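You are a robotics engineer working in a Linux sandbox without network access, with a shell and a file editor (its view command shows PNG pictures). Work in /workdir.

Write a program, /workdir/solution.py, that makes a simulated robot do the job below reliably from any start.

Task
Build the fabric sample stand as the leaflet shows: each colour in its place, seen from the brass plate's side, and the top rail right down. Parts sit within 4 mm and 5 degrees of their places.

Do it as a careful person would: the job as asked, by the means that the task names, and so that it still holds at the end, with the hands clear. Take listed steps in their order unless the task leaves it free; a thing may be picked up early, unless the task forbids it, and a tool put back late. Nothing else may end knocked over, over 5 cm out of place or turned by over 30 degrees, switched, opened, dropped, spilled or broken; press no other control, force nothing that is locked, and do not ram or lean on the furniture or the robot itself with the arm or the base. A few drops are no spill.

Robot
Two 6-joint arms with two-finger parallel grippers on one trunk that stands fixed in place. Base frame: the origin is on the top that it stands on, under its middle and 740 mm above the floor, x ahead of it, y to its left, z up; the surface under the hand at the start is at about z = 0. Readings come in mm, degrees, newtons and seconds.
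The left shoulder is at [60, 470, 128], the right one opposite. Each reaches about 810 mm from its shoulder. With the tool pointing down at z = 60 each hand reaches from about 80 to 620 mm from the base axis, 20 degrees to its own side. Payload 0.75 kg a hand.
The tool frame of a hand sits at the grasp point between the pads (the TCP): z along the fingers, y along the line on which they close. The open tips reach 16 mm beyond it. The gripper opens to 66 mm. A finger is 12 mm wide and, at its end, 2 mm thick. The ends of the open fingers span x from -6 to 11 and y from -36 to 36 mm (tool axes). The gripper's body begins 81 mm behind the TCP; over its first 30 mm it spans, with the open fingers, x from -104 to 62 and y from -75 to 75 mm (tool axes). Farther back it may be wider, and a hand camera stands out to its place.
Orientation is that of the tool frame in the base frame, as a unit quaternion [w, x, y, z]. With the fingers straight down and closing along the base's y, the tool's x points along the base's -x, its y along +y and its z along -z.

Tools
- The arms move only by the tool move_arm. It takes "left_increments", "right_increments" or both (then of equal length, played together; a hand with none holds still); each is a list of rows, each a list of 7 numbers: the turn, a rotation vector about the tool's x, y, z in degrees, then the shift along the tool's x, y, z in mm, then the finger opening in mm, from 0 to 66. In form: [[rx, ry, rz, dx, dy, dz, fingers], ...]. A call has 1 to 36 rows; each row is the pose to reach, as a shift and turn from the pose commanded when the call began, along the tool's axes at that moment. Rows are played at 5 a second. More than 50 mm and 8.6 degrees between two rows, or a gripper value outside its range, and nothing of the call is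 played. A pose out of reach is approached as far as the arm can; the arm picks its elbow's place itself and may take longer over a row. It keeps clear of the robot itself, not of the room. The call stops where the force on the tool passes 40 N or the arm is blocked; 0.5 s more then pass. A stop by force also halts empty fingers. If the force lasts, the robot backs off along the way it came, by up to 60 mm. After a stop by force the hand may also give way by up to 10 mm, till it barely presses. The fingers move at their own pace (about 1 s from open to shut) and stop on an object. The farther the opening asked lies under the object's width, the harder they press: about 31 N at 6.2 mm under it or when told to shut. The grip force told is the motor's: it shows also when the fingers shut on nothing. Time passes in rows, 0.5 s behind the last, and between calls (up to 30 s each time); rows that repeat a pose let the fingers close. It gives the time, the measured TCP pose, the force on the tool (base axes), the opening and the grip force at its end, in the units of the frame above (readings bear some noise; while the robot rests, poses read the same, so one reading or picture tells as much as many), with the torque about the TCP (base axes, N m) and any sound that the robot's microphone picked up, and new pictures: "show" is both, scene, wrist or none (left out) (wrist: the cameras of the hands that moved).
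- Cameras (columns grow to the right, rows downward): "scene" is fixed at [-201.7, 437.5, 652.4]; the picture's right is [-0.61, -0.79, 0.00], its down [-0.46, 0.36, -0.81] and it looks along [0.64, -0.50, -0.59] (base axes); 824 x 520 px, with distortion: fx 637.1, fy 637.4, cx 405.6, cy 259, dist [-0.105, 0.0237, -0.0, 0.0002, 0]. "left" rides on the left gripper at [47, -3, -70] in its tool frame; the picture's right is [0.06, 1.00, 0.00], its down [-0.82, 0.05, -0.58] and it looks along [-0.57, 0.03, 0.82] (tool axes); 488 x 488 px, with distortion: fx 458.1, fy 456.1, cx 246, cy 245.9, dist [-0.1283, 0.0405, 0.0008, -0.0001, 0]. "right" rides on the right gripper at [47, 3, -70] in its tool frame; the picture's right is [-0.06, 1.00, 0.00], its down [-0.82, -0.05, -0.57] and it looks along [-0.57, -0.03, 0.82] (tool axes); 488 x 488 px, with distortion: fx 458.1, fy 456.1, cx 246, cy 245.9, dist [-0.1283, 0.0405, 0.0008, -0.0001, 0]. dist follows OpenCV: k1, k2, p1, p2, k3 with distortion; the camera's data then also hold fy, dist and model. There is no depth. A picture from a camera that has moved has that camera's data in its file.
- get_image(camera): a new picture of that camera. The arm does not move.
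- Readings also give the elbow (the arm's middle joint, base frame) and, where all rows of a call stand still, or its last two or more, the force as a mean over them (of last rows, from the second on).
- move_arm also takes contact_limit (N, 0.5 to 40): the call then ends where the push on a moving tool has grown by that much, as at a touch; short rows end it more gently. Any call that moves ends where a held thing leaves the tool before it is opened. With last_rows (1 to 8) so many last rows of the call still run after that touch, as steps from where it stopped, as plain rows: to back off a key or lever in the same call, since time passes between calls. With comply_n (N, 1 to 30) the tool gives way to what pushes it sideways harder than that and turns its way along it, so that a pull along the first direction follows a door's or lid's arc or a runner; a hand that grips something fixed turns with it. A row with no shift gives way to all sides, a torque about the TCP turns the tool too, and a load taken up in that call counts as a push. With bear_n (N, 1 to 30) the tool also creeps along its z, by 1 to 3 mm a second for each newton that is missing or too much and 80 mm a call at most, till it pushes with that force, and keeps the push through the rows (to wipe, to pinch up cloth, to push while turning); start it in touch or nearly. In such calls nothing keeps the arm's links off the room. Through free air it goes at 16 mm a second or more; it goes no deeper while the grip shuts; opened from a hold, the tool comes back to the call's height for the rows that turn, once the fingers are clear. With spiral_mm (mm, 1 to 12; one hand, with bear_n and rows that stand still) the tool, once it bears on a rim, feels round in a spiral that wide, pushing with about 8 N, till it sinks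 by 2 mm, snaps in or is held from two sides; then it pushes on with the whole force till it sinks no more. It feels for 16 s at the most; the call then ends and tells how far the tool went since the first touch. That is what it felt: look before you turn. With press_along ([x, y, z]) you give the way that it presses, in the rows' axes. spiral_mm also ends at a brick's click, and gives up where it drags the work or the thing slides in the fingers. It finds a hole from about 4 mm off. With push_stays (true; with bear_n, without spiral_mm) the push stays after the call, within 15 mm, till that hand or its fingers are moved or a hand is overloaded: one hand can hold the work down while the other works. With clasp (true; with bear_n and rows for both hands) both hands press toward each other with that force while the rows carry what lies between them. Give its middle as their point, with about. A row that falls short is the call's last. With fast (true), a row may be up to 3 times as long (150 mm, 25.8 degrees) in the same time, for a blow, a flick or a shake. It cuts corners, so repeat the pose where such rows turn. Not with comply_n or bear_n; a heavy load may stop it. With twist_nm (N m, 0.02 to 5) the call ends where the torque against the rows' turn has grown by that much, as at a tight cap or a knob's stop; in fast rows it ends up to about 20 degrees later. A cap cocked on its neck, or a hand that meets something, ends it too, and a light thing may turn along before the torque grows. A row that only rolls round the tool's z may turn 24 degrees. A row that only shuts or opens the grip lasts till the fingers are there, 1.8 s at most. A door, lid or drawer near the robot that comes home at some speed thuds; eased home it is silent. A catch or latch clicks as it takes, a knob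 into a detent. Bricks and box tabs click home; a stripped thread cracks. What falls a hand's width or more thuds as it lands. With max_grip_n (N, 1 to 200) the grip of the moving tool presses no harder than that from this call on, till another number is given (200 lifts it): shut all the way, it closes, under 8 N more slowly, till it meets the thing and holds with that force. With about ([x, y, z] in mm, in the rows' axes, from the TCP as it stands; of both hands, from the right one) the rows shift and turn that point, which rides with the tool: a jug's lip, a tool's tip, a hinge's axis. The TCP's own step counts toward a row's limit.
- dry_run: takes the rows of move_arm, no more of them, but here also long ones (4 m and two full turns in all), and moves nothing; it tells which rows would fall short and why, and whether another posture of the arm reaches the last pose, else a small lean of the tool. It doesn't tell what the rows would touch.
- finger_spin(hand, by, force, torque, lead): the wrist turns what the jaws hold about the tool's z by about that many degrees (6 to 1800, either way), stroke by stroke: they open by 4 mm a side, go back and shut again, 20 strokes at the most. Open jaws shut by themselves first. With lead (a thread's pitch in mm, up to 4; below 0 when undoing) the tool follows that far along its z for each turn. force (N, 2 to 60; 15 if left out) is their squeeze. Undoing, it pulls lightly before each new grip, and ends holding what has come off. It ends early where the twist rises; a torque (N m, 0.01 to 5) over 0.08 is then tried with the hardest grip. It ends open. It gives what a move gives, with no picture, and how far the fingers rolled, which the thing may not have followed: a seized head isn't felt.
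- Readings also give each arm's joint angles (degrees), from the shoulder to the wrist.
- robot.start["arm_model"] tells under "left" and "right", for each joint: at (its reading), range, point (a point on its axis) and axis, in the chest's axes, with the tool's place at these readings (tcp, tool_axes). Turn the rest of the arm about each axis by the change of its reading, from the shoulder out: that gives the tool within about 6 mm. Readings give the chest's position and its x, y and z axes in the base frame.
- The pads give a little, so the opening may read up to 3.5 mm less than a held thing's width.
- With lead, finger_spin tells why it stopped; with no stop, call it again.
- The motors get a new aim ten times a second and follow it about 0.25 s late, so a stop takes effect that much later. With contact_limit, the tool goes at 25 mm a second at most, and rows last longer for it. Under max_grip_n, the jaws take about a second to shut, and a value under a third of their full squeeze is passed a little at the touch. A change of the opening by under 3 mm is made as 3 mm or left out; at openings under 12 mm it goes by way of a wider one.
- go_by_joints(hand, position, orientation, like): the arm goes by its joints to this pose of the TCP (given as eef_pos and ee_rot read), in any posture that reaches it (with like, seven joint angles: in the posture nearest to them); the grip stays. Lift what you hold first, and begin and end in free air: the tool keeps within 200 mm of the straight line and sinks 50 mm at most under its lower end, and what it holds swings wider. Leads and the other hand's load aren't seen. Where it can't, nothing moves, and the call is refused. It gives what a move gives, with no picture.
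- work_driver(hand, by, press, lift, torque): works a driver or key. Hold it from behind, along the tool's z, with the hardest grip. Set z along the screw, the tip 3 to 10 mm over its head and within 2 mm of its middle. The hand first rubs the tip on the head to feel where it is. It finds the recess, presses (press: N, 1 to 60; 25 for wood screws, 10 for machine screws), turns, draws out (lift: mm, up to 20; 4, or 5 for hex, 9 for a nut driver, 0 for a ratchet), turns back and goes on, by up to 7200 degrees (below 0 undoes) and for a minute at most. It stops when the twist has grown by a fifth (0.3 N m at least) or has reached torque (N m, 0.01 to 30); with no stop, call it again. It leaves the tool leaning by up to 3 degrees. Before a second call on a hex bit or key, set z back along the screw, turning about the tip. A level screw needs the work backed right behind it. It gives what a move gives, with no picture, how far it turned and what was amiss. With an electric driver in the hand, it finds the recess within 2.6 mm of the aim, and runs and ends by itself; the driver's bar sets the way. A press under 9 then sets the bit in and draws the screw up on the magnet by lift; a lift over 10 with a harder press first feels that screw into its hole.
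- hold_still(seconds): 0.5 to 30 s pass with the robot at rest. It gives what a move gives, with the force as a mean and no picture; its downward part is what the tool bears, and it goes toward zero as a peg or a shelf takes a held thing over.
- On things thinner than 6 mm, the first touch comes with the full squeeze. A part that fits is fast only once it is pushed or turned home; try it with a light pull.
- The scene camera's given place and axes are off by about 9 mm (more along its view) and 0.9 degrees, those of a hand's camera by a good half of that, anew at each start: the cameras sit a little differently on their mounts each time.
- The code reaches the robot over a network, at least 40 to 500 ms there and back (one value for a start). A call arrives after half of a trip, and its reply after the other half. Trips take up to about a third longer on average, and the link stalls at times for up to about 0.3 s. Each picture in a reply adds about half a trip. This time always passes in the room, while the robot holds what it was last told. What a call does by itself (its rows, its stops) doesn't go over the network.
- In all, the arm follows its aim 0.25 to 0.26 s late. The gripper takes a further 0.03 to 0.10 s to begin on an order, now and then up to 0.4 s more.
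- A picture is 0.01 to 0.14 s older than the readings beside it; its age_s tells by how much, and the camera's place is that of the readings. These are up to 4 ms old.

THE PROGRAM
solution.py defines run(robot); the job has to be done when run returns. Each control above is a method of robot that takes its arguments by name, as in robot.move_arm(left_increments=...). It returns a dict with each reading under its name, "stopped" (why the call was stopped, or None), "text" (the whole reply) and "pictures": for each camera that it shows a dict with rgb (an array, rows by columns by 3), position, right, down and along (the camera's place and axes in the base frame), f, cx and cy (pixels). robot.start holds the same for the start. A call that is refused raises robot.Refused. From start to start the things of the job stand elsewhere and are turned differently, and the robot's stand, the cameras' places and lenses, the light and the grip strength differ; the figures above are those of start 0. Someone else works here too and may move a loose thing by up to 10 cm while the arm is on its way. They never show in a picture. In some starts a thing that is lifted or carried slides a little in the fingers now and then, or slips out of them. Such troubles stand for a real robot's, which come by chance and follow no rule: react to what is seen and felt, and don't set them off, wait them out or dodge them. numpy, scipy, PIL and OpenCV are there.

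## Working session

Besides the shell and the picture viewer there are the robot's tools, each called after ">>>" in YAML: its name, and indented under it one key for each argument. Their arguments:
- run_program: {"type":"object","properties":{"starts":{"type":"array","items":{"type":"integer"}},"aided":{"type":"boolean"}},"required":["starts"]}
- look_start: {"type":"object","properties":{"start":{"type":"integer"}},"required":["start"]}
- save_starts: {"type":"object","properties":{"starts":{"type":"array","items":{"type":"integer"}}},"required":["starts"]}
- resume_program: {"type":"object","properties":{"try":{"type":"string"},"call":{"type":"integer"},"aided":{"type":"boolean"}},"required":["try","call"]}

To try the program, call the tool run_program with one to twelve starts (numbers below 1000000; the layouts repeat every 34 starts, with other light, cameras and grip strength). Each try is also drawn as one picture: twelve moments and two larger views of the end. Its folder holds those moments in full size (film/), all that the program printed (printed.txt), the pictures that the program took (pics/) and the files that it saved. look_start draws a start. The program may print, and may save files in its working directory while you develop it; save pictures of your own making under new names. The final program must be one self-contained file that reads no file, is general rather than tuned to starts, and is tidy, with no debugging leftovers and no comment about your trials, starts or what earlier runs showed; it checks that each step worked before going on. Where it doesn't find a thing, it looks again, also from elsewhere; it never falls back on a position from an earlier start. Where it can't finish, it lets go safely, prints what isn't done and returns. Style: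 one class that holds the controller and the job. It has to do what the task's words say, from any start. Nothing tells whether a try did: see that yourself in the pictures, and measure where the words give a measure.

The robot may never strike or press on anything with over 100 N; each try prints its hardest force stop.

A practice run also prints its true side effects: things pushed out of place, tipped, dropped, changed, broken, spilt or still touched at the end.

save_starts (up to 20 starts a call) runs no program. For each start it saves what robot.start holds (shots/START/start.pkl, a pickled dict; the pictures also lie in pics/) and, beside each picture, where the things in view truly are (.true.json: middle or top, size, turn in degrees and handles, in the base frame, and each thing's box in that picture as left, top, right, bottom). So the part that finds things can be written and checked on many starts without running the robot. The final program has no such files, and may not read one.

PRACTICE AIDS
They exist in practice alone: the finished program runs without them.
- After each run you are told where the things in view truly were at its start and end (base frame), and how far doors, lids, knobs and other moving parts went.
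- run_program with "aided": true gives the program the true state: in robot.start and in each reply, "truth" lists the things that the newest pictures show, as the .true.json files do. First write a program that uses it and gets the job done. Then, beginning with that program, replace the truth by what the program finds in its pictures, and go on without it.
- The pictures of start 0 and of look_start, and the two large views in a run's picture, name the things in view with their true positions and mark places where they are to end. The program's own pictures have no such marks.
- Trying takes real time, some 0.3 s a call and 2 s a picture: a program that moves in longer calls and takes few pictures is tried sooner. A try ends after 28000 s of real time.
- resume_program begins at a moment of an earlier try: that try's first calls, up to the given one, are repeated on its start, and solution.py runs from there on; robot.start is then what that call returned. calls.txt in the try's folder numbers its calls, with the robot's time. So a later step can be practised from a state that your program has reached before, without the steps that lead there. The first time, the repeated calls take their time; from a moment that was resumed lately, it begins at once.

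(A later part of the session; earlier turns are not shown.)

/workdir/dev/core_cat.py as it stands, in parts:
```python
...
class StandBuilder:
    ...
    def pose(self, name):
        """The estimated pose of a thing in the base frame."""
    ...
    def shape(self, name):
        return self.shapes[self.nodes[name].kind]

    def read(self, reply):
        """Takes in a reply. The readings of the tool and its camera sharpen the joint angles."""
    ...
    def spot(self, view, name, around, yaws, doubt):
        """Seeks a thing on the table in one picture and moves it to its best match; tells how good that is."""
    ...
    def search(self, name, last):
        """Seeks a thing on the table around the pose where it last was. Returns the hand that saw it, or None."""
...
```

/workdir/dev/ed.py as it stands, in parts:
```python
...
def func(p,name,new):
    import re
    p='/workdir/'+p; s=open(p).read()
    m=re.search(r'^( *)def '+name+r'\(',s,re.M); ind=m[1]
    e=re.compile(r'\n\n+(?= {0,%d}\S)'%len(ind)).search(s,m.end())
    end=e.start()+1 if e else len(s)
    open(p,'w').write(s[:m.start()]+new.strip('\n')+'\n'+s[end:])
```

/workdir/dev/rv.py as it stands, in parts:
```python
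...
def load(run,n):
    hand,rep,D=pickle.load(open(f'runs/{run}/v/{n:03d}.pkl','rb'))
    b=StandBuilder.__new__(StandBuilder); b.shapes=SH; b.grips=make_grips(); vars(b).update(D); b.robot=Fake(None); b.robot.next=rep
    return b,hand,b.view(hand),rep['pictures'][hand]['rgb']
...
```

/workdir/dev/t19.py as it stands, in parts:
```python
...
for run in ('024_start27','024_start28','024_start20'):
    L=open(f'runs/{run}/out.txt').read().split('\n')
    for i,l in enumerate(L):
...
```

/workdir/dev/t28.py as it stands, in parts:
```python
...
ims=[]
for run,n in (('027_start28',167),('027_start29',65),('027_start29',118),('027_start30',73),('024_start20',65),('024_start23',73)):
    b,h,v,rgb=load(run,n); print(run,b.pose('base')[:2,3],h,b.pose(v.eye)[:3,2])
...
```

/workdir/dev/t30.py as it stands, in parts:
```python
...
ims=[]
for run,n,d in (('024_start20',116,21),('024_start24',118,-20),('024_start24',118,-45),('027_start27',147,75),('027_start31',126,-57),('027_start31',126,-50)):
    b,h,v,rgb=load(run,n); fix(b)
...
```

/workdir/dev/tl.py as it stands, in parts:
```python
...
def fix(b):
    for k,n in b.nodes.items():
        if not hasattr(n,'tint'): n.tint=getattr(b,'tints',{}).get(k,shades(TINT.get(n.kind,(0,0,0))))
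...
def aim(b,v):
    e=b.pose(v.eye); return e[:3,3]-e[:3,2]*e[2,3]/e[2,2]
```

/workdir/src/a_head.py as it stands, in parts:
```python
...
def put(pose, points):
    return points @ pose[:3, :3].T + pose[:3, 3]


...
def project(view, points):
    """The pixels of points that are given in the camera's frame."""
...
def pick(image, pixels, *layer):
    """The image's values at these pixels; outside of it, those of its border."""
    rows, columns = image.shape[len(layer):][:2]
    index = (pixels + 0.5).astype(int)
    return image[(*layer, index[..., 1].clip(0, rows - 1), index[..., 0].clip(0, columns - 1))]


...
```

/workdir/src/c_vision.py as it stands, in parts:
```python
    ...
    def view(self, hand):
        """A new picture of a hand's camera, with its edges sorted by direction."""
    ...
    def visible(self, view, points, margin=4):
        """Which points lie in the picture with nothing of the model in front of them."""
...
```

```bash
cd /workdir && cat src/f_handling.py src/g_job.py
```

```text
    # ------------------------------------------------------------------ handling parts

    def ways(self, name, seat):
        """For each hand and grip that can serve a seat: the cost, and how low the hand can bring the part."""
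        pose, fixed, found = self.pose(seat.parent) @ seat.local, self.scenery(name), {}
        heights = np.r_[np.arange(seat.rim + 20, 0, -4), 0]
        for index, grip in enumerate(self.grips[self.nodes[name].kind]):
            tools = np.array([shift(z=height) @ pose @ grip.tool for height in heights])
            hands = [hand for hand in SIDE if inverse(hand, tools[0]) is not None]
            if not hands:
                continue
            bodies = self.hand_bodies(np.eye(4), grip.width) + self.hand_bodies(np.eye(4), grip.width + 12)[1:]
            free = np.cumprod(separation(bodies, tools, fixed, 10) > 2.5).sum()
            if not free or heights[free - 1] > seat.fall:
                continue
            for hand in hands:
                postures = [inverse(hand, tool) for tool in (tools[0], tools[free - 1], backed_off(tools[free - 1]))]
                if all(q is not None for q in postures) and self.allowed(hand, tools[free - 1]):
                    q = np.array(postures)
                    cost = (max(0, 65 - q[:, 2].min()) / 60 + max(0, 30 - q[:, 4].min()) / 30
                            + np.abs(q[:, (3, 5)]).sum(1).max() / 600 + heights[free - 1] / 150)
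                    found[hand, index] = cost + grip.cost / 2, heights[free - 1]
        return found

    def plan(self, name, seat, stops):
        """The next move of a part toward its seat: hand, grip, seat and the height of letting go, or None.

        Where no hand can do it well in one move, the part goes by way of the stops.
        """
        def cheapest(start):
            moves = [(toll + weight * (start[way][0] + end[way][0] + target.cost), way, target, end[way][1])
                     for target, end, weight, toll in ends for way in start.keys() & end.keys()]
            return min(moves, key=lambda move: move[0], default=(np.inf, None))

        source = self.ways(name, make_seat(None, self.pose(name), rim=16))
        ends = [(turned, self.ways(name, turned), 1, 0) for turned in both_ways(seat)]
        for count, stop in enumerate(stops if source else ()):
            if cheapest(source)[0] < 2.2 + count / 8:
                break
            ways = self.ways(name, stop)
            onward = cheapest(ways)[0]
            if onward < np.inf:
                turned, toll = both_ways(stop)[1], 1 + onward / 2 if onward < 2 else onward
                ends += [(stop, ways, 0.5, toll), (turned, self.ways(name, turned), 0.5, toll)]
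        _, way, *place = cheapest(source)
        return way and (way[0], self.grips[self.nodes[name].kind][way[1]], *place)

    def approach(self, hand, hover, goal):
        """Goes to a pose from which the hand is to work toward the goal; the other arm makes room."""
        path = [inverse(hand, pose, REACH + 8) for pose in (hover, goal)]
        if any(q is None for q in path):
            return False
        bodies = self.arm_bodies(OTHER[hand])
        frames = np.array([links(hand, q) for q in path])
        gaps = separation(self.hand_bodies(np.eye(4), OPEN), frames[:, 5], bodies), self.room(hand, path[:1], bodies)
        if np.concatenate(gaps).min() > 35 and self.travel(hand, path[0]):
            return True
        self.park(OTHER[hand])
        return self.travel(hand, path[0])

    def take(self, hand, name, grip):
        """Picks a part up. False if it is not where it was last seen, or if the fingers miss it."""
        goal = self.pose(name) @ grip.tool
        self.arms[hand].gap = OPEN
        if not self.approach(hand, backed_off(goal), goal):
            return False
        names = self.family(self.nodes[name].parent or name)
        self.loosen(names[0], np.multiply((1, 1, 0, 0, 0, 0.3), 0.1 if names[0] == "base" else 2), shift(*goal[:3, 3]))
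        self.loosen(name, (0.7, 0.7, 0.2, 0.5, 0.5, 1))
        if self.fit(self.view(hand), names)[name] < 0.55:
            return False
        goal = self.pose(name) @ grip.tool
        self.fingers(hand, grip.width + 14)
        self.slide(hand, goal @ shift(z=-34))
        self.trim(hand, goal @ shift(z=-34), np.zeros((1, 3)), 1.5)
        self.slide(hand, goal)
        self.trim(hand, goal, np.zeros((1, 3)), 1.0, tries=3)
        if norm(self.pose(hand)[:3, 3] - goal[:3, 3]) < 5:
            self.fingers(hand, 0)
        if not -5 < self.arms[hand].opening - grip.width < 3:
            self.let_go(hand, grip)
            return False
        lifts = np.array([shift(z=height) for height in range(42, 170, 8)])
        clear = separation([(self.shape(name), self.pose(name))], lifts, self.things(name)) > 6
        self.arms[hand].grip = grip
        slip = coords(inv(self.pose(hand)) @ goal) * (1, 0, 1, 0, 1, 0)
        self.attach(name, hand, frame(slip) @ inv(grip.tool), np.zeros(6))
        self.loosen(name, (1, 0.3, 1, 0.3, 1.5, 0.3), self.pose(hand))
        self.slide(hand, lifts[clear.argmax()] @ self.pose(hand), 4)
        return True

    def let_go(self, hand, grip):
        self.arms[hand].grip = None
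        self.fingers(hand, grip.width + 12)
        self.slide(hand, backed_off(self.pose(hand)))
        self.arms[hand].gap = OPEN

    def watch(self, hand, name, seat, view, slack):
        """Measures where a held part is against its seat, allowing that it has slid by the slack."""
        if view is None:
            return False
        self.loosen(OTHER[hand] + " posture", (1, 1, 1, 0.15, 0.15, 0.15))
        if not any(self.fit(view, self.family("base")).values()) and seat.parent == "base":
            return False
        if self.nodes[name].kind == "rail" and slack > 1:
            self.centre(view, name)
        for give in sorted({slack, 6}):
            self.loosen(name, np.multiply((0.5, 0.05, 0.5, 0.1, 1, 0.1), give), self.pose(hand))
            self.loosen(name, (0, 0, give, 0, 0, 0))
            if self.fit(view, [name], 0.6)[name] > 0.5:
                return True
        return False

    def carrying(self, hand, name, seat, height):
        """The pose of the tool that holds its part this high over a seat."""
        return shift(z=height) @ self.pose(seat.parent) @ seat.local @ inv(self.pose(name)) @ self.pose(hand)

    def observe(self, hand, name, seat, swing):
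        """A view of a held part and the seat's rim by the other hand's camera, from this far aside."""
        shape = self.shape(name)
        front = slab(0, shape.high[1] + 4, (seat.rim + 3, seat.rim + 30, seat.rim + 20 + shape.high[2] / 2))
        front += (self.pose(seat.parent) @ seat.local)[:3, 3] - (shape.high[0] + 4, 0, 0)
        return self.look(OTHER[hand], front, 250 + 0.8 * shape.high[1], SIDE[hand] * swing, 24)

    def splay(self, hand, name, seat):
        """How far a held tile forces the tops of two posts apart, as it does when it runs beside a groove."""
        view, kept = self.observe(hand, name, seat, 10), (self.state.copy(), self.spread.copy())
        if view is None:
            return 0.0
        posts = [part for part in self.family("base") if self.nodes[part].kind == "post"]
        self.loosen(OTHER[hand] + " posture", (1, 1, 1, 0.15, 0.15, 0.15))
        self.fit(view, ["base"])
        for post in posts:
            self.loosen(post, (0, 0, 0, 1.5, 0.5, 0))
            self.fit(view, [post])
        tops = [put(inv(self.pose("base")) @ self.pose(post), np.array([0, 0, POST_HEIGHT])) for post in posts]
        self.state, self.spread = kept
        return np.diff(np.sort(tops, 0)[:, 1]).max() - PITCH

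    def thread(self, hand, name, seat, lowest):
        """Brings a held part down into its seat, once the other hand has seen it lined up from two sides."""
        def tool(height):
            return self.carrying(hand, name, seat, height)

        def over_rim():
            return self.pose(hand)[2, 3] - tool(seat.rim)[2, 3]

        def lined_up():
            ends = np.outer((-0.9, 0.9), (0, self.shape(name).high[1], 0))
            tips = put(inv(self.pose(hand)) @ self.pose(name), ends)
            return self.trim(hand, shift(*aside) @ tool(seat.rim - 1), tips, 0.6, above=6)

        def enters(depth, least):
            return self.dip(hand, self.pose(name)[:3, 3], over_rim() + depth) and over_rim() < -least

        for first, second, *aside in ATTEMPTS:
            self.loosen(hand + " posture", (1.5, 1.5, 1.5, 0.3, 0.3, 0.3))
            if not self.watch(hand, name, seat, self.observe(hand, name, seat, first), 6):
                continue
            self.fit(self.view(hand), [name], 0.6)
            if self.slide(hand, tool(seat.rim + 6), 5) and over_rim() < 14:
                lined_up()
                if self.watch(hand, name, seat, self.view(OTHER[hand]), 0.5) and over_rim() < 12:
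                    self.loosen(hand + " posture", (0, 0, 3, 0, 0, 0), self.pose(OTHER[hand] + " eye"))
                    self.watch(hand, name, seat, self.observe(hand, name, seat, second), 0)
                    if not lined_up() and self.watch(hand, name, seat, self.view(OTHER[hand]), 0.2):
                        lined_up()
                    if (enters(7, 1) or enters(11, 2)) and enters(14, 6):
                        self.slide(hand, tool(lowest or -3), 3, learn=False)
                        if not seat.fall or self.splay(hand, name, seat) < 4.5:
                            return True
            self.slide(hand, tool(seat.rim + 20), 4, learn=False)
            self.loosen(name, (0, 0.5, 0, 1.5, 0, 1.5), self.pose(hand))
        return False

    def leave(self, hand, name, seat, lowest):
        """Puts a held part into a seat, letting go at the lowest height. False if it is not seen there then."""
        if not self.approach(hand, *(self.carrying(hand, name, seat, height) for height in (seat.rim + 25, lowest))):
            return False
        if not seat.parent:
            self.watch(hand, name, seat, self.observe(hand, name, seat, 35), 6)
            self.slide(hand, self.carrying(hand, name, seat, 6), 5)
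            self.slide(hand, self.carrying(hand, name, seat, -3), 3, learn=False)
        elif not self.thread(hand, name, seat, lowest):
            return False
        self.assume(name, seat)
        self.let_go(hand, self.arms[hand].grip)
        return self.confirm(name, OTHER[hand], 1)

    def assume(self, name, seat):
        """Puts a part into a seat of the model."""
        if seat.parent:
            self.attach(name, seat.parent, seat.local, (0.6, 0.6, 2, 0.7, 0.7, 1))
        else:
            self.lay(name, seat.local, 3)

    # ------------------------------------------------------------------ mishaps

    def clearings(self, name, rests, yaws, most):
        """Seats for a part on free places of the table, those in front of the base first."""
        front = (self.pose("base")[0, 3] - 140, 0)
        places = np.array(list(itertools.product(range(150, 560, 40), range(-400, 401, 70))))
        places = np.array([shift(*place) for place in places[np.argsort(norm(places - front, axis=1))]])
        for rest, yaw in itertools.product(rests, yaws):
            poses = places @ turn(2, yaw) @ rest
            free = separation([(self.shape(name), np.eye(4))], poses, self.things(name), 50) > 40
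            yield from (make_seat(None, pose) for pose in poses[free][:most])

    def set_down(self, hand):
        """Stands the part that this hand holds on a free place of the table, which it returns."""
        name = self.load(hand)
        way = hand, [grip is self.arms[hand].grip for grip in self.grips[self.nodes[name].kind]].index(True)
        for stop in self.clearings(name, make_rests(self.nodes[name].kind), (0, 90), 8):
            for turned in both_ways(stop):
                if self.load(hand) and way in self.ways(name, turned):
                    self.leave(hand, name, turned, 0)
                    if not self.load(hand):
                        return [turned]
        return []

    def free_hands(self):
        """Lets go safely and parks both arms. Returns the seats into which parts were put."""
        seats = []
        for hand, arm in self.arms.items():
            with contextlib.suppress(InterruptedError):
                seats += self.set_down(hand) if self.load(hand) else []
            if arm.gap < OPEN and not self.load(hand):
                self.slide(hand, backed_off(self.pose(hand)))
                self.fingers(hand, OPEN)
        for hand in [*SIDE, "left"]:
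            self.park(hand)
        return seats

    def examine(self, name, hand):
        """Measures a fallen part from close by. Tells a post's top from its foot, and picks a tile's handiest edge."""
        kind, half = self.nodes[name].kind, shift(z=self.shape(name).high[2] / 2)
        turns = [half @ turn(0, angle) @ inv(half) for angle in range(0, 360, 90 if kind == "tile" else 180)]
        merits = np.zeros(len(turns))
        self.loosen(name, (3, 3, 3, 3, 3, 3), self.pose(name) @ half)
        for swing in (0, 55, -55):
            points = put(self.pose(name), self.shape(name).box)
            view = self.look(hand, points, 220, self.heading(hand, points.mean(0)) + swing, 55)
            if view and self.fit(view, [name])[name] and kind == "post":
                merits += [self.agreement(view, name, turned) for turned in turns]
        for k, turned in enumerate(turns if kind == "tile" else ()):
            merits[k] = -min(self.ways(name, make_seat(None, self.pose(name) @ turned, 16)).values(), default=(9,))[0]
        self.attach(name, None, self.pose(name) @ turns[merits.argmax()], np.ones(6))

    def recover(self, name, seats):
        """Finds everything again after a mishap, the part in one of these seats or on the table."""
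        seats = self.free_hands() + seats
        if any(map(self.load, SIDE)):
            return False
        last = self.pose(name)
        self.forget(name)
        for thing in self.parts():
            known = self.pose(thing)
            if thing != name and self.nodes[thing].parent is None and not self.search(thing, known):
                self.lay(thing, known, 5)
        for seat in filter(lambda seat: seat.parent, seats):
            self.assume(name, seat)
            hand = self.hands_near(self.pose(name)[:3, 3])[0]
            self.park(OTHER[hand])
            if self.confirm(name, hand, 2):
                return True
        self.forget(name)
        hand = self.search(name, last)
        if hand and self.pose(name)[2, 2] < 0.5:
            self.examine(name, hand)
        return hand is not None

    # ------------------------------------------------------------------ the job

    def seated(self, name, seat):
        """Whether the model has the part in this seat, with no corner more than about 3 mm out."""
        shape = self.shape(name)
        misses = [put(self.pose(name), shape.box) - put(self.pose(seat.parent) @ way.local, shape.box)
                  for way in both_ways(seat)]
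        return self.nodes[name].parent == seat.parent and norm(misses, axis=2).max(1).min() < 3 + shape.high[2] / 100

    def install(self, name, seat, stops):
        """Brings a part into its seat, by way of a stop if need be, and tries again after a mishap."""
        for _ in range(8):
            origin = make_seat(self.nodes[name].parent, self.nodes[name].local)
            upright, *lying = make_rests(self.nodes[name].kind)
            move = self.plan(name, seat, itertools.chain(stops, self.clearings(name, [upright], (0, 90, 45, -45), 4),
                                                         self.clearings(name, lying, (90, 45, -45, 0), 2)))
            if move is None:
                return False
            hand, grip, target, lowest = move
            taken = False
            try:
                done = (taken := self.take(hand, name, grip)) and self.leave(hand, name, target, lowest)
            except InterruptedError as mishap:
                print(mishap)
                done = False
            if not done:
                grip.cost += 0.2
                if not self.recover(name, [origin] + [target] * taken):
                    return False
            if self.seated(name, seat):
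                return True
        return False

    def steps(self):
        """The leaflet's steps: what is to be fitted, the part, its seat, and seats that can serve as stops."""
        sockets = [make_seat("base", shift(0, PITCH * k, SOCKET_FLOOR), BASE_TOP - SOCKET_FLOOR) for k in range(-2, 3)]
        steps = [(f"post {k + 1}", f"post {4 - k}", sockets[k], sockets[k + 1:]) for k in range(5)]
        colours, names = sum(ROWS, ()), [name for name in self.parts() if self.nodes[name].kind == "tile"]
        misfits = [[norm(self.nodes[name].tint - shades(TINT[colour])) for name in names] for colour in colours]
        top = SOCKET_FLOOR + POST_HEIGHT
        for k, tile in zip(*linear_sum_assignment(misfits)):
            floor = BASE_TOP + TILE_SIDE * (k // 4)
            seat = make_seat("base", shift(0, PITCH * (1.5 - k % 4), floor), top - floor, top - floor - 25)
            steps.append((f"the {colours[k]} tile", names[tile], seat, []))
        return steps + [("the rail", "rail", make_seat("base", shift(z=top - RAIL_POCKET), RAIL_POCKET), [])]

    def build(self):
        if self.survey():
            steps = self.steps()
            while steps and self.install(*steps[0][1:]):
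                steps.pop(0)
            print("Not fitted: " + ", ".join(step[0] for step in steps) if steps else "The stand is built.")
        else:
            print("Not done: a part of the kit was not found, so nothing is fitted.")
        self.free_hands()


def run(robot):
    StandBuilder(robot).build()
```

```bash
cd /workdir && cat dev/harness.py dev/mk.sh dev/s5.py dev/s7.py dev/s8.py dev/tl.py dev/t37.py dev/t34.py dev/ed.py dev/sum.py; grep -n "def tint" -A14 dev/src_v4/c_vision.py
```

```text
import pickle, time, os, copy, traceback
np.set_printoptions(suppress=True,linewidth=200,precision=2)
class Tap:
    def __init__(s,robot): s.r=robot; s.start=robot.start; s.Refused=robot.Refused; s.n=CALL0; s.last=robot.start; s.truth={}
    def __getattr__(s,k):
        f=getattr(s.r,k)
        def g(**kw):
            r=f(**kw); s.n+=1; s.last=r; return r
        return g
class Dev(StandBuilder):
    def __init__(s,robot):
        s.out=open('out.txt','w',buffering=1); s.nv=0; s.t0=time.process_time(); os.makedirs('v',exist_ok=True); s.moves=[]
        if RESUME:
            s.robot=Tap(robot); s.shapes=make_shapes(); s.grips=make_grips(); vars(s).update(pickle.load(open(RESUME,'rb'))); s.read(robot.start)
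        if RESUME:
            vars(s).pop('seat',None)
            for k,n in s.nodes.items():
                if not hasattr(n,'tint'): n.tint=s.tints.get(k,shades(TINT.get(n.kind,(0,0,0))))
        if not RESUME: super().__init__(Tap(robot))
    def log(s,*a): print(f"[{s.robot.n} t{s.robot.last.get('t',0):.0f} c{time.process_time()-s.t0:.0f}]",*a,file=s.out)
    def dump(s): return {k:copy.deepcopy(v) for k,v in vars(s).items() if k not in('robot','shapes','grips','out','t0','moves','rgb','nv')}
    def mark(s,tag):
        pickle.dump(s.dump(),open(f'state_{s.robot.n}.pkl','wb')); s.log('MARK',tag)
    def view(s,hand):
        v=super().view(hand); s.nv+=1; v.n=s.nv; v.rgb=s.robot.last['pictures'][hand]['rgb']; v.k=0
        pickle.dump((hand,s.robot.last,s.dump()),open(f'v/{s.nv:03d}.pkl','wb')); return v
    def draw(b,view,names,text):
        im=np.ascontiguousarray(view.rgb[:,:,::-1]); s=b.outline(view,names)
        if len(s.owner):
            _,px,n,_=b.linearise(view,s); t,f=b.edges_near(view,px,n,2); g=f&(norm(t-px,axis=1)<1)
            for p,k,r in zip(px,g,s.rim): cv2.circle(im,tuple(int(v) for v in p*16),18,((0,255,0) if r else (255,255,0)) if k else ((0,0,255) if r else (255,0,255)),-1,cv2.LINE_AA,4)
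        im=im[::-1,::-1].copy(); cv2.putText(im,f'{view.n} {text}',(5,22),0,0.7,(0,0,255),2); cv2.imwrite(f'v/{view.n:03d}.jpg',im)
    def fit(s,view,names,*a,**k):
        m0=inv(s.pose(view.eye))@s.pose(names[0]); r=super().fit(view,names,*a,**k)
        if not getattr(s,'quiet',0):
            s.log('fit',view.n,view.eye[0],{k:round(float(v),2) for k,v in r.items()},coords(inv(m0)@inv(s.pose(view.eye))@s.pose(names[0])).round(1)); s.draw(view,names,f'{view.eye[0]} {names[0]} {r[names[0]]:.2f}')
        return r
    def spot(s,view,name,*a,**k):
        s.quiet=1; r=super().spot(view,name,*a,**k); s.quiet=0; s.log('spot',view.n,name,round(r,2),coords(s.pose(name)).round(1)); s.draw(view,s.family(name),f'{name} {r:.2f}'); return r
    def follow(s,hand,path,**k):
        q0=s.joints(hand); r=super().follow(hand,path,**k); a=s.arms[hand]; s.moves.append((hand,q0,path[-1],s.joints(hand),a.leads.copy(),a.way.copy(),len(path)))
        if not r: s.log('STOPPED',hand,s.robot.last['stopped'],[l for l in s.robot.last['text'].split('\n') if 'reach' in l],s.robot.last[hand+'_ft_force'])
        return r
    def route(s,hand,goal):
        r=super().route(hand,goal)
        if r is None: s.log('NO ROUTE',hand,s.joints(hand),goal)
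        return r
    def vantage(s,hand,*a,**k):
        r=super().vantage(hand,*a,**k)
        if r is None: s.log('NO VANTAGE',hand,a)
        return r
    def true(s,word,near):
        T=[t for t in s.robot.last.get('truth',[]) if word in t['name']]
        if not T: return None
        t=min(T,key=lambda t:norm(np.array(t['centre'])-near)); return t['centre'],t['yaw'],t['tilt']
    def tru(s,name):
        k=s.nodes[name].kind; w={'post':'grooved','tile':'fabric tile','rail':'top rail'}[k]; c=put(s.pose(name),(s.shape(name).low+s.shape(name).high)/2); t=s.true(w,c)
        return f'est {c.round(1)} {coords(s.pose(name))[3:].round(1)} true {t}'
    def rel(s,name):
        return coords(inv(s.pose(s.st.parent)@s.st.local)@s.pose(name)).round(1)
    def plan(s,name,*a,**k):
        r=super().plan(name,*a,**k)
        if r is None: s.log('NO PLAN',name)
        else: s.log('PLAN',name,r[0],'lean',round(math.degrees(math.acos(-r[1].tool[2,2]))),r[1].tool[:2,0].round(1),'to',coords(s.pose(r[2].parent)@r[2].local).round(),'fall',r[3])
        return r
    def take(s,hand,name,grip):
        s.st=None; r=super().take(hand,name,grip); s.log('TAKE',name,r,s.arms[hand].opening,coords(grip.tool@inv(s.pose(hand))@s.pose(name)).round(1)); return r
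    def install(s,name,*a):
        r=super().install(name,*a); s.log('INSTALL',name,r); s.mark(name); return r
    def survey(s):
        if RESUME: return True
        r=super().survey(); s.log('TINTS',{k:v.tint.round(2).tolist() for k,v in s.nodes.items() if v.kind=='tile'}); s.mark('survey'); return r
    def steps(s):
        r=super().steps(); s.log('STEPS',[x[:2] for x in r[5:13]]); return [x for x in r if not(RESUME and s.seated(x[1],x[2]))]
    def recover(s,name,*a):
        s.nr=getattr(s,'nr',0)+1; assert s.nr<7; s.st=None; s.log('RECOVER',name); s.mark('mishap'); r=super().recover(name,*a); s.log('RECOVERED',name,r); return r
    def leave(s,hand,name,seat,lowest):
        s.st=seat; s.held=name; r=super().leave(hand,name,seat,lowest); s.log('LEAVE',name,r,s.rel(name),s.tru(name)); s.st=None; return r
    def watch(s,hand,name,*a):
        r=super().watch(hand,name,*a); s.log('  watch',r,'hd',round(math.degrees(math.atan2(*s.pose(OTHER[hand]+' eye')[1::-1,2]))),'rel',s.rel(name),'slip',coords(inv(s.nodes[name].local)@inv(s.pose(hand))@s.pose(name)).round(1),s.tru(name)); return r
    def slide(s,hand,goal,*a,**k):
        r=super().slide(hand,goal,*a,**k)
        if getattr(s,'st',None) and s.load(hand): s.log('  slid',s.rel(s.held),s.robot.last[hand+'_ft_force'],s.arms[hand].opening)
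        return r
    def dip(s,hand,*a,**k):
        q=s.joints(hand); r=super().dip(hand,*a,**k); s.log('  slid',s.rel(s.held),'dip',round(a[1],1),s.joints(hand)-q,s.robot.last[hand+'_ft_force']); return r
    def trim(s,hand,goal,tip,*a,**k):
        n=s.robot.n; r=super().trim(hand,goal,tip,*a,**k); s.log('  trim',s.robot.n-n,(put(s.pose(hand),tip)-put(goal,tip)).round(1).ravel(),coords(s.pose(hand)@inv(goal))[3:].round(1)); return r
    def splay(s,hand,name,seat):
        s.quiet=1; r=super().splay(hand,name,seat); s.quiet=0
        T=[t for t in s.robot.last.get('truth',[]) if 'grooved' in t['name']]; s.log('  SPLAY',s.nv,round(r,1),[(t['centre'][0],t['centre'][1]) for t in T],s.tru(name)); return r
    def confirm(s,name,*a):
        r=super().confirm(name,*a); s.log('CONFIRM',name,r,s.nodes[name].parent,s.tru(name)); return r
    def tint(s,view,name):
        r=super().tint(view,name); t=s.nodes[name].tint; s.log('  TINT',view.n,name,r,r-t,round(norm((r-t)*(.3,1,1))/(0.25+0.3*norm(t[1:])),2)); return r
    def search(s,name,*a):
        r=super().search(name,*a); s.log('SEARCH',name,r,coords(s.pose(name)).round(1)); return r
    def centre(s,view,name):
        m=s.pose(name); super().centre(view,name); s.log('  CENTRE',coords(inv(m)@s.pose(name)).round(1))
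    def agreement(s,view,name,t):
        if name=='rail': return super().agreement(view,name,t)
        r=super().agreement(view,name,t); s.log('  agree',view.n,r); return r
    def examine(s,name,*a):
        super().examine(name,*a); s.log('EXAMINED',name,s.tru(name)); s.mark('examined')
    def read(s,reply):
        for l in reply.get('text','').split('\n'):
            if any(w in l.lower() for w in('sound','thud','click','left the','slip')) and hasattr(s,'out') and 'robot' in vars(s): s.log('HEARD',l[:200])
        if reply.get('stopped') and hasattr(s,'out') and 'robot' in vars(s): s.log('STOP',reply['stopped'],[reply[h+'_opening'] for h in SIDE],[reply[h+'_eef_pos'] for h in SIDE])
        return super().read(reply)
def run(robot):
    b=Dev(robot)
    try: script(b)
    except Exception: b.log(traceback.format_exc()); raise
    finally: pickle.dump(b.moves,open('moves.pkl','wb'))
#!/bin/bash
# usage: mk.sh script.py [run call]
cd /workdir; cat src/[a-z]_*.py > solution.py
if [ -n "$2" ]; then echo "RESUME='/workdir/runs/$2/state_$3.pkl'; CALL0=$3" >> solution.py; else echo "RESUME=None; CALL0=0" >> solution.py; fi
cat dev/harness.py $1 >> solution.py; python3 -m py_compile solution.py
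def script(b): b.build()
def script(b):
    rng=np.random.default_rng(int(abs(b.robot.start['left_eef_pos'][0])*10+b.robot.start['pictures']['left']['f']*100))
    todo={f'post {rng.integers(5)}',f'left tile {rng.integers(4)}',f'right tile {rng.integers(4)}'}
    if rng.random()<0.5: todo.add('rail')
    b.log('DROPS',todo); follow=Dev.follow
    def dropping(s,hand,path,**k):
        name=s.load(hand)
        if name in todo and not s.arms[hand].gap and len(path)>6 and norm(np.ptp(path,axis=0))>15:
            todo.discard(name); f=rng.uniform(0.05,0.8); follow(s,hand,path[:max(1,int(len(path)*f))]); s.log('DROP',name,round(f,2),coords(s.pose(name)).round())
            s.robot.move_arm(**{hand+'_increments':[[0,0,0,0,0,0,40.0 if name!='rail' else 60.]]*3}); s.fingers(hand,0)
        return follow(s,hand,path,**k)
    Dev.follow=dropping
    b.build()
def script(b):
    name=NAME; step=[x for x in b.steps() if x[1]==name][0]
    if b.recover(name,[]): b.install(*step[1:])
exec(open('dev/rv.py').read())
import re
def fix(b):
    for k,n in b.nodes.items():
        if not hasattr(n,'tint'): n.tint=getattr(b,'tints',{}).get(k,shades(TINT.get(n.kind,(0,0,0))))
def st(run,n):
    b=StandBuilder.__new__(StandBuilder); b.shapes=SH; b.grips=make_grips(); vars(b).update(pickle.load(open(f'runs/{run}/state_{n}.pkl','rb'))); fix(b); return b
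def aim(b,v):
    e=b.pose(v.eye); return e[:3,3]-e[:3,2]*e[2,3]/e[2,2]
exec(open('dev/tl.py').read())
E=[]
for f in sorted(glob.glob('runs/02[2-7]_*/out.txt')):
    run=f.split('/')[1]; L=open(f).read().split('\n'); V={}
    for l in L[:30]:
        m=re.search(r'spot (\d+) (left|right) rack',l)
        if m: V[m[2]]=int(m[1])
    if len(V)<2: continue
    S=st(run,min(int(re.search(r'_(\d+)\.pkl',p)[1]) for p in glob.glob(f'runs/{run}/state_*'))); truth={s[1]:s[0].split()[1] for s in S.steps()[5:13]}
    T={}
    for side,n in V.items():
        b,h,v,rgb=load(run,n); fix(b); b.spot(v,side+' rack',aim(b,v),range(-54,55,3),5)
        for k in range(4): nm=f'{side} tile {k}'; T[nm]=b.tint(v,nm); E.append((truth[nm],T[nm],S.nodes[nm].tint))
    for nm in T: S.nodes[nm].tint=T[nm]
    print(run,truth=={s[1]:s[0].split()[1] for s in S.steps()[5:13]},end=' | ')
print()
for c in sum(ROWS,()):
    X=np.array([e[1] for e in E if e[0]==c]); Y=np.array([e[2] for e in E if e[0]==c]); print(c,X.mean(0),X.std(0),'old',Y.mean(0),Y.std(0),'table',shades(TINT[c]))
exec(open('dev/tl.py').read())
def col(b,view,pts):
    seen=b.visible(view,pts)
    return (np.median(pick(view.colours,project(view,put(inv(b.pose(view.eye)),pts[seen]))),0) if seen.any() else np.full(3,np.nan)),int(seen.sum())
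def face(b,view,name):
    shape,pose=b.shape(name),b.pose(name)
    P=b.random.uniform(shape.low+(0,4,4),shape.high-(0,4,4),(300,3)); P[:,0]=np.where(P[:,0]>0,shape.high[0],shape.low[0])
    return put(pose,P)
ims=[]
for f in sorted(glob.glob('runs/02[4-7]_*/out.txt')):
    run=f.split('/')[1]; L=open(f).read().split('\n')
    for i,l in enumerate(L):
        m=re.search(r'CONFIRM (\w+ tile \d) True base',l)
        if not m: continue
        steps=None; n=int(re.search(r'fit (\d+)',L[i-1])[1]); b,h,v,rgb=load(run,n); fix(b); steps=b.steps()[5:13]; k=[s[1] for s in steps].index(m[1])
        if k not in (1,4): continue
        b.loosen(h+' posture',(1,1,1,.15,.15,.15)); sh=b.fit(v,b.family('base'))
        c,nc=col(b,v,face(b,v,m[1])); t,nt=col(b,v,(b.pose(m[1])[:3,3]+b.random.uniform(-200,200,(600,3)))*(1,1,0)); p,_=col(b,v,np.vstack([face(b,v,f'post {j}') for j in range(5)]))
        e=c-t-b.nodes[m[1]].tint
        print(run,n,k,nc,nt,'face',c,'table',t,'post',p,'err',e)
        if norm(e[1:])>.6 and len(ims)<8: ims.append(draw(b,v,[m[1]],rgb,1,f'{run} {n}'))
if ims: cv2.imwrite('dev/a.png',np.vstack([np.hstack((ims+[ims[0]*0]*8)[k:k+4]) for k in (0,4)]))
def sub(p,*pairs):
    p='/workdir/'+p; s=open(p).read()
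    for a,b in pairs:
        assert s.count(a)==1,(p,a,s.count(a))
        s=s.replace(a,b)
    open(p,'w').write(s)
def func(p,name,new):
    import re
    p='/workdir/'+p; s=open(p).read()
    m=re.search(r'^( *)def '+name+r'\(',s,re.M); ind=m[1]
    e=re.compile(r'\n\n+(?= {0,%d}\S)'%len(ind)).search(s,m.end())
    end=e.start()+1 if e else len(s)
    open(p,'w').write(s[:m.start()]+new.strip('\n')+'\n'+s[end:])
import re,sys,glob
for f in sorted(glob.glob(f'runs/{sys.argv[1]}_*/out.txt')):
    L=open(f).read().split('\n'); print('==',f.split('/')[1],L[-2][:40]); out=[]
    for l in L:
        if ' PLAN ' in l and 'NO PLAN' not in l: plan=l; n=0; w=0; prev=None
        if re.search('STOP|RECOVERED|NO |Traceback|Error|(TAKE|LEAVE|INSTALL|CONFIRM|SEARCH).* False|DROP|EXAMINED|SEARCH .*(tile|post) [0-9]',l): print('   ',l[:170])
        if 'watch False' in l: w+=1
        m=re.search(r'slid \[([^\]]*)\]',l)
        if m and prev and 'trim' in prev: n+=1
        if 'LEAVE' in l:
            g=re.search(r'PLAN (.*) (left|right) lean (\d+)',plan); out.append(f"{g[1].replace('left ','L').replace('right ','R').replace('tile ','').replace('post ','p')}{g[2][0]}{g[3]}:{n}"+(f'w{w}' if w else ''))
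        if 'fit' not in l and 'watch' not in l: prev=l
    print('   ',' '.join(out))
164:    def tint(self, view, name):
165-        """The colour of a thing's top, relative to the table around it."""
166-        shape, pose = self.shape(name), self.pose(name)
167-        top = put(pose, self.random.uniform(np.r_[shape.low[:2] + 3, shape.high[2]], shape.high - (3, 3, 0), (200, 3)))
168-        table = (pose[:3, 3] + self.random.uniform(-150, 150, (400, 3))) * (1, 1, 0)
169-        medians = []
170-        for points in (top, table):
171-            seen = self.visible(view, points)
172-            points = put(inv(self.pose(view.eye)), points[seen] if seen.any() else points)
173-            medians.append(np.median(pick(view.colours, project(view, points)), 0))
174-        return medians[0] - medians[1]
175-
176-    def relief(self, points):
177-        """The heights of the base and the racks at these points of the table."""
178-        heights = np.zeros(len(points))
```

```bash
cd /workdir && cat dev/rv.py && cat > dev/t38.py <<'EOF'
exec(open('dev/tl.py').read())
ims=[]
for run in ('027_start27','027_start29'):
    L=open(f'runs/{run}/out.txt').read().split('\n'); V={}
    for l in L[:30]:
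        m=re.search(r'spot (\d+) (left|right) rack',l)
        if m: V[m[2]]=int(m[1])
    for side,n in V.items():
        b,h,v,rgb=load(run,n); fix(b); b.spot(v,side+' rack',aim(b,v),range(-54,55,3),5)
        im=cv2.resize(rgb[:,:,::-1].copy(),None,fx=4,fy=4,interpolation=cv2.INTER_CUBIC)
        allp=[]
        for k in range(4):
            name=f'{side} tile {k}'; shape,pose=b.shape(name),b.pose(name)
            skin=b.random.uniform(shape.low*(3,0.7,0)+(0,0,18),shape.high*(3,0.7,1.3),(600,3))
            pts=put(pose,skin.clip(shape.low,shape.high)); seen=b.visible(v,pts)
            px=project(v,put(inv(b.pose(v.eye)),pts[seen])); allp.append(px)
            print(name,seen.sum())
            for p in px: cv2.circle(im,tuple(int(x) for x in (p+.5)*4),1,(255,0,255),-1)
        c=np.vstack(allp).mean(0)*4; x,y=int(np.clip(c[0]-450,0,1952-900)),int(np.clip(c[1]-300,0,1952-600))
        ims.append(im[y:y+600,x:x+900][::-1,::-1])
cv2.imwrite('dev/a.png',np.vstack([np.hstack(ims[:2]),np.hstack(ims[2:4])]))
EOF
python3 dev/t38.py
```

```text
# replay one saved view
exec(open('dev/off.py').read())
SH=make_shapes()
def load(run,n):
    hand,rep,D=pickle.load(open(f'runs/{run}/v/{n:03d}.pkl','rb'))
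    b=StandBuilder.__new__(StandBuilder); b.shapes=SH; b.grips=make_grips(); vars(b).update(D); b.robot=Fake(None); b.robot.next=rep
    return b,hand,b.view(hand),rep['pictures'][hand]['rgb']
def crop(b,v,im,P,scale,half=220):
    c=(v.size-1-project(v,put(inv(b.pose(v.eye)),np.array(P,float))))*scale; c=c.astype(int).clip(half,488*scale-half)
    return im[c[1]-half:c[1]+half,c[0]-half:c[0]+half].copy()
right tile 0 369
right tile 1 354
right tile 2 361
right tile 3 379
left tile 0 371
left tile 1 380
left tile 2 370
left tile 3 377
right tile 0 383
right tile 1 371
right tile 2 349
right tile 3 339
left tile 0 374
left tile 1 377
left tile 2 369
left tile 3 382
```

View /workdir/dev/a.png

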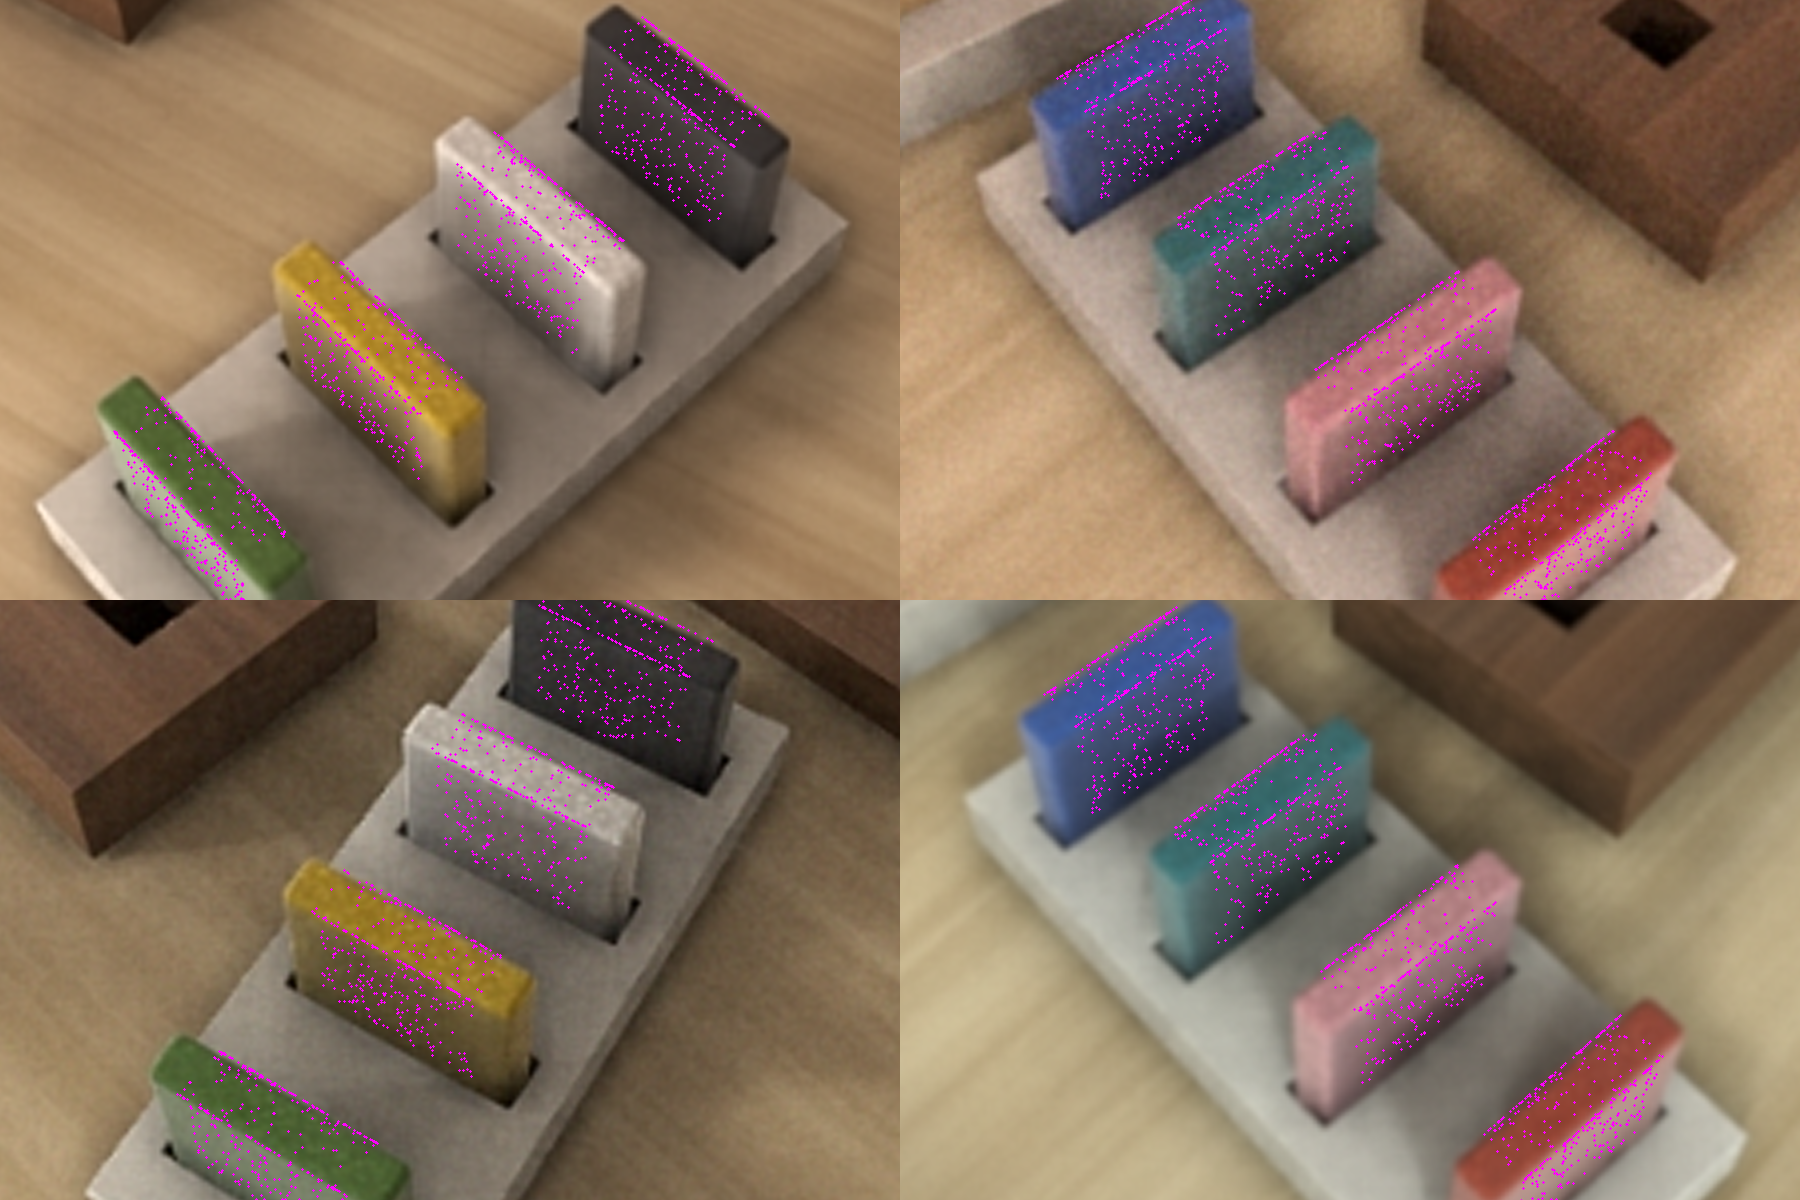

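```bash
cd /workdir && python3 - <<'EOF'
exec(open('dev/ed.py').read())
func('src/c_vision.py','tint','''
    def tint(self, view, name):
        """The colour of a tile's top or face, whichever is seen more squarely, relative to the table around it."""
        shape, pose, eye = self.shape(name), self.pose(name), self.pose(view.eye)
        middle = (shape.high + shape.low) / 2
        sight = (put(inv(pose), eye[:3, 3]) - middle) * (1, 0, 1)
        side = np.where(np.abs(sight) == np.abs(sight).max(), np.sign(sight), self.random.uniform(-0.6, 0.6, (200, 3)))
        table = (pose[:3, 3] + self.random.uniform(-150, 150, (600, 3))) * (1, 1, 0)
        medians = []
        for points in (put(pose, middle + side * (shape.high - middle)), table):
            seen = self.visible(view, points)
            points = put(inv(eye), points[seen] if seen.any() else points)
            medians.append(np.median(pick(view.colours, project(view, points)), 0))
        return medians[0] - medians[1]
''')
EOF
python3 dev/t37.py
```

```text
022_start15 True | 022_start16 True | 022_start17 True | 022_start18 True | 024_start20 True | 024_start23 True | 024_start24 True | 024_start25 True | 024_start27 True | 024_start28 True | 027_start27 True | 027_start28 True | 027_start29 True | 027_start30 True | 027_start31 True | 027_start33 True | 
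yellow [-0.24  0.14  1.23] [0.02 0.01 0.04] old [-0.24  0.14  1.21] [0.02 0.01 0.03] table [-0.25  0.12  1.24]
teal [-0.5  -1.64 -0.45] [0.01 0.04 0.01] old [-0.5  -1.62 -0.45] [0.01 0.03 0.01] table [-0.48 -1.56 -0.44]
red [-0.55  1.52 -0.07] [0.01 0.03 0.01] old [-0.53  1.5  -0.07] [0.01 0.03 0.01] table [-0.52  1.56 -0.08]
black [-0.65 -0.27 -0.39] [0.07 0.01 0.02] old [-0.64 -0.27 -0.39] [0.06 0.01 0.02] table [-0.69 -0.27 -0.42]
blue [-0.41 -1.04 -1.23] [0.02 0.03 0.02] old [-0.41 -1.04 -1.23] [0.01 0.03 0.02] table [-0.39 -0.93 -1.2 ]
white [ 0.26 -0.27 -0.33] [0.03 0.01 0.01] old [ 0.26 -0.27 -0.33] [0.02 0.01 0.01] table [ 0.25 -0.27 -0.36]
green [-0.52 -0.96  0.52] [0.02 0.01 0.02] old [-0.51 -0.95  0.5 ] [0.01 0.01 0.01] table [-0.54 -0.93  0.5 ]
pink [-0.09  0.6  -0.45] [0.02 0.01 0.01] old [-0.08  0.6  -0.44] [0.02 0.01 0.01] table [-0.09  0.63 -0.42]
```

```bash
cd /workdir && dev/mk.sh dev/s5.py
```

```text
(no output)
```

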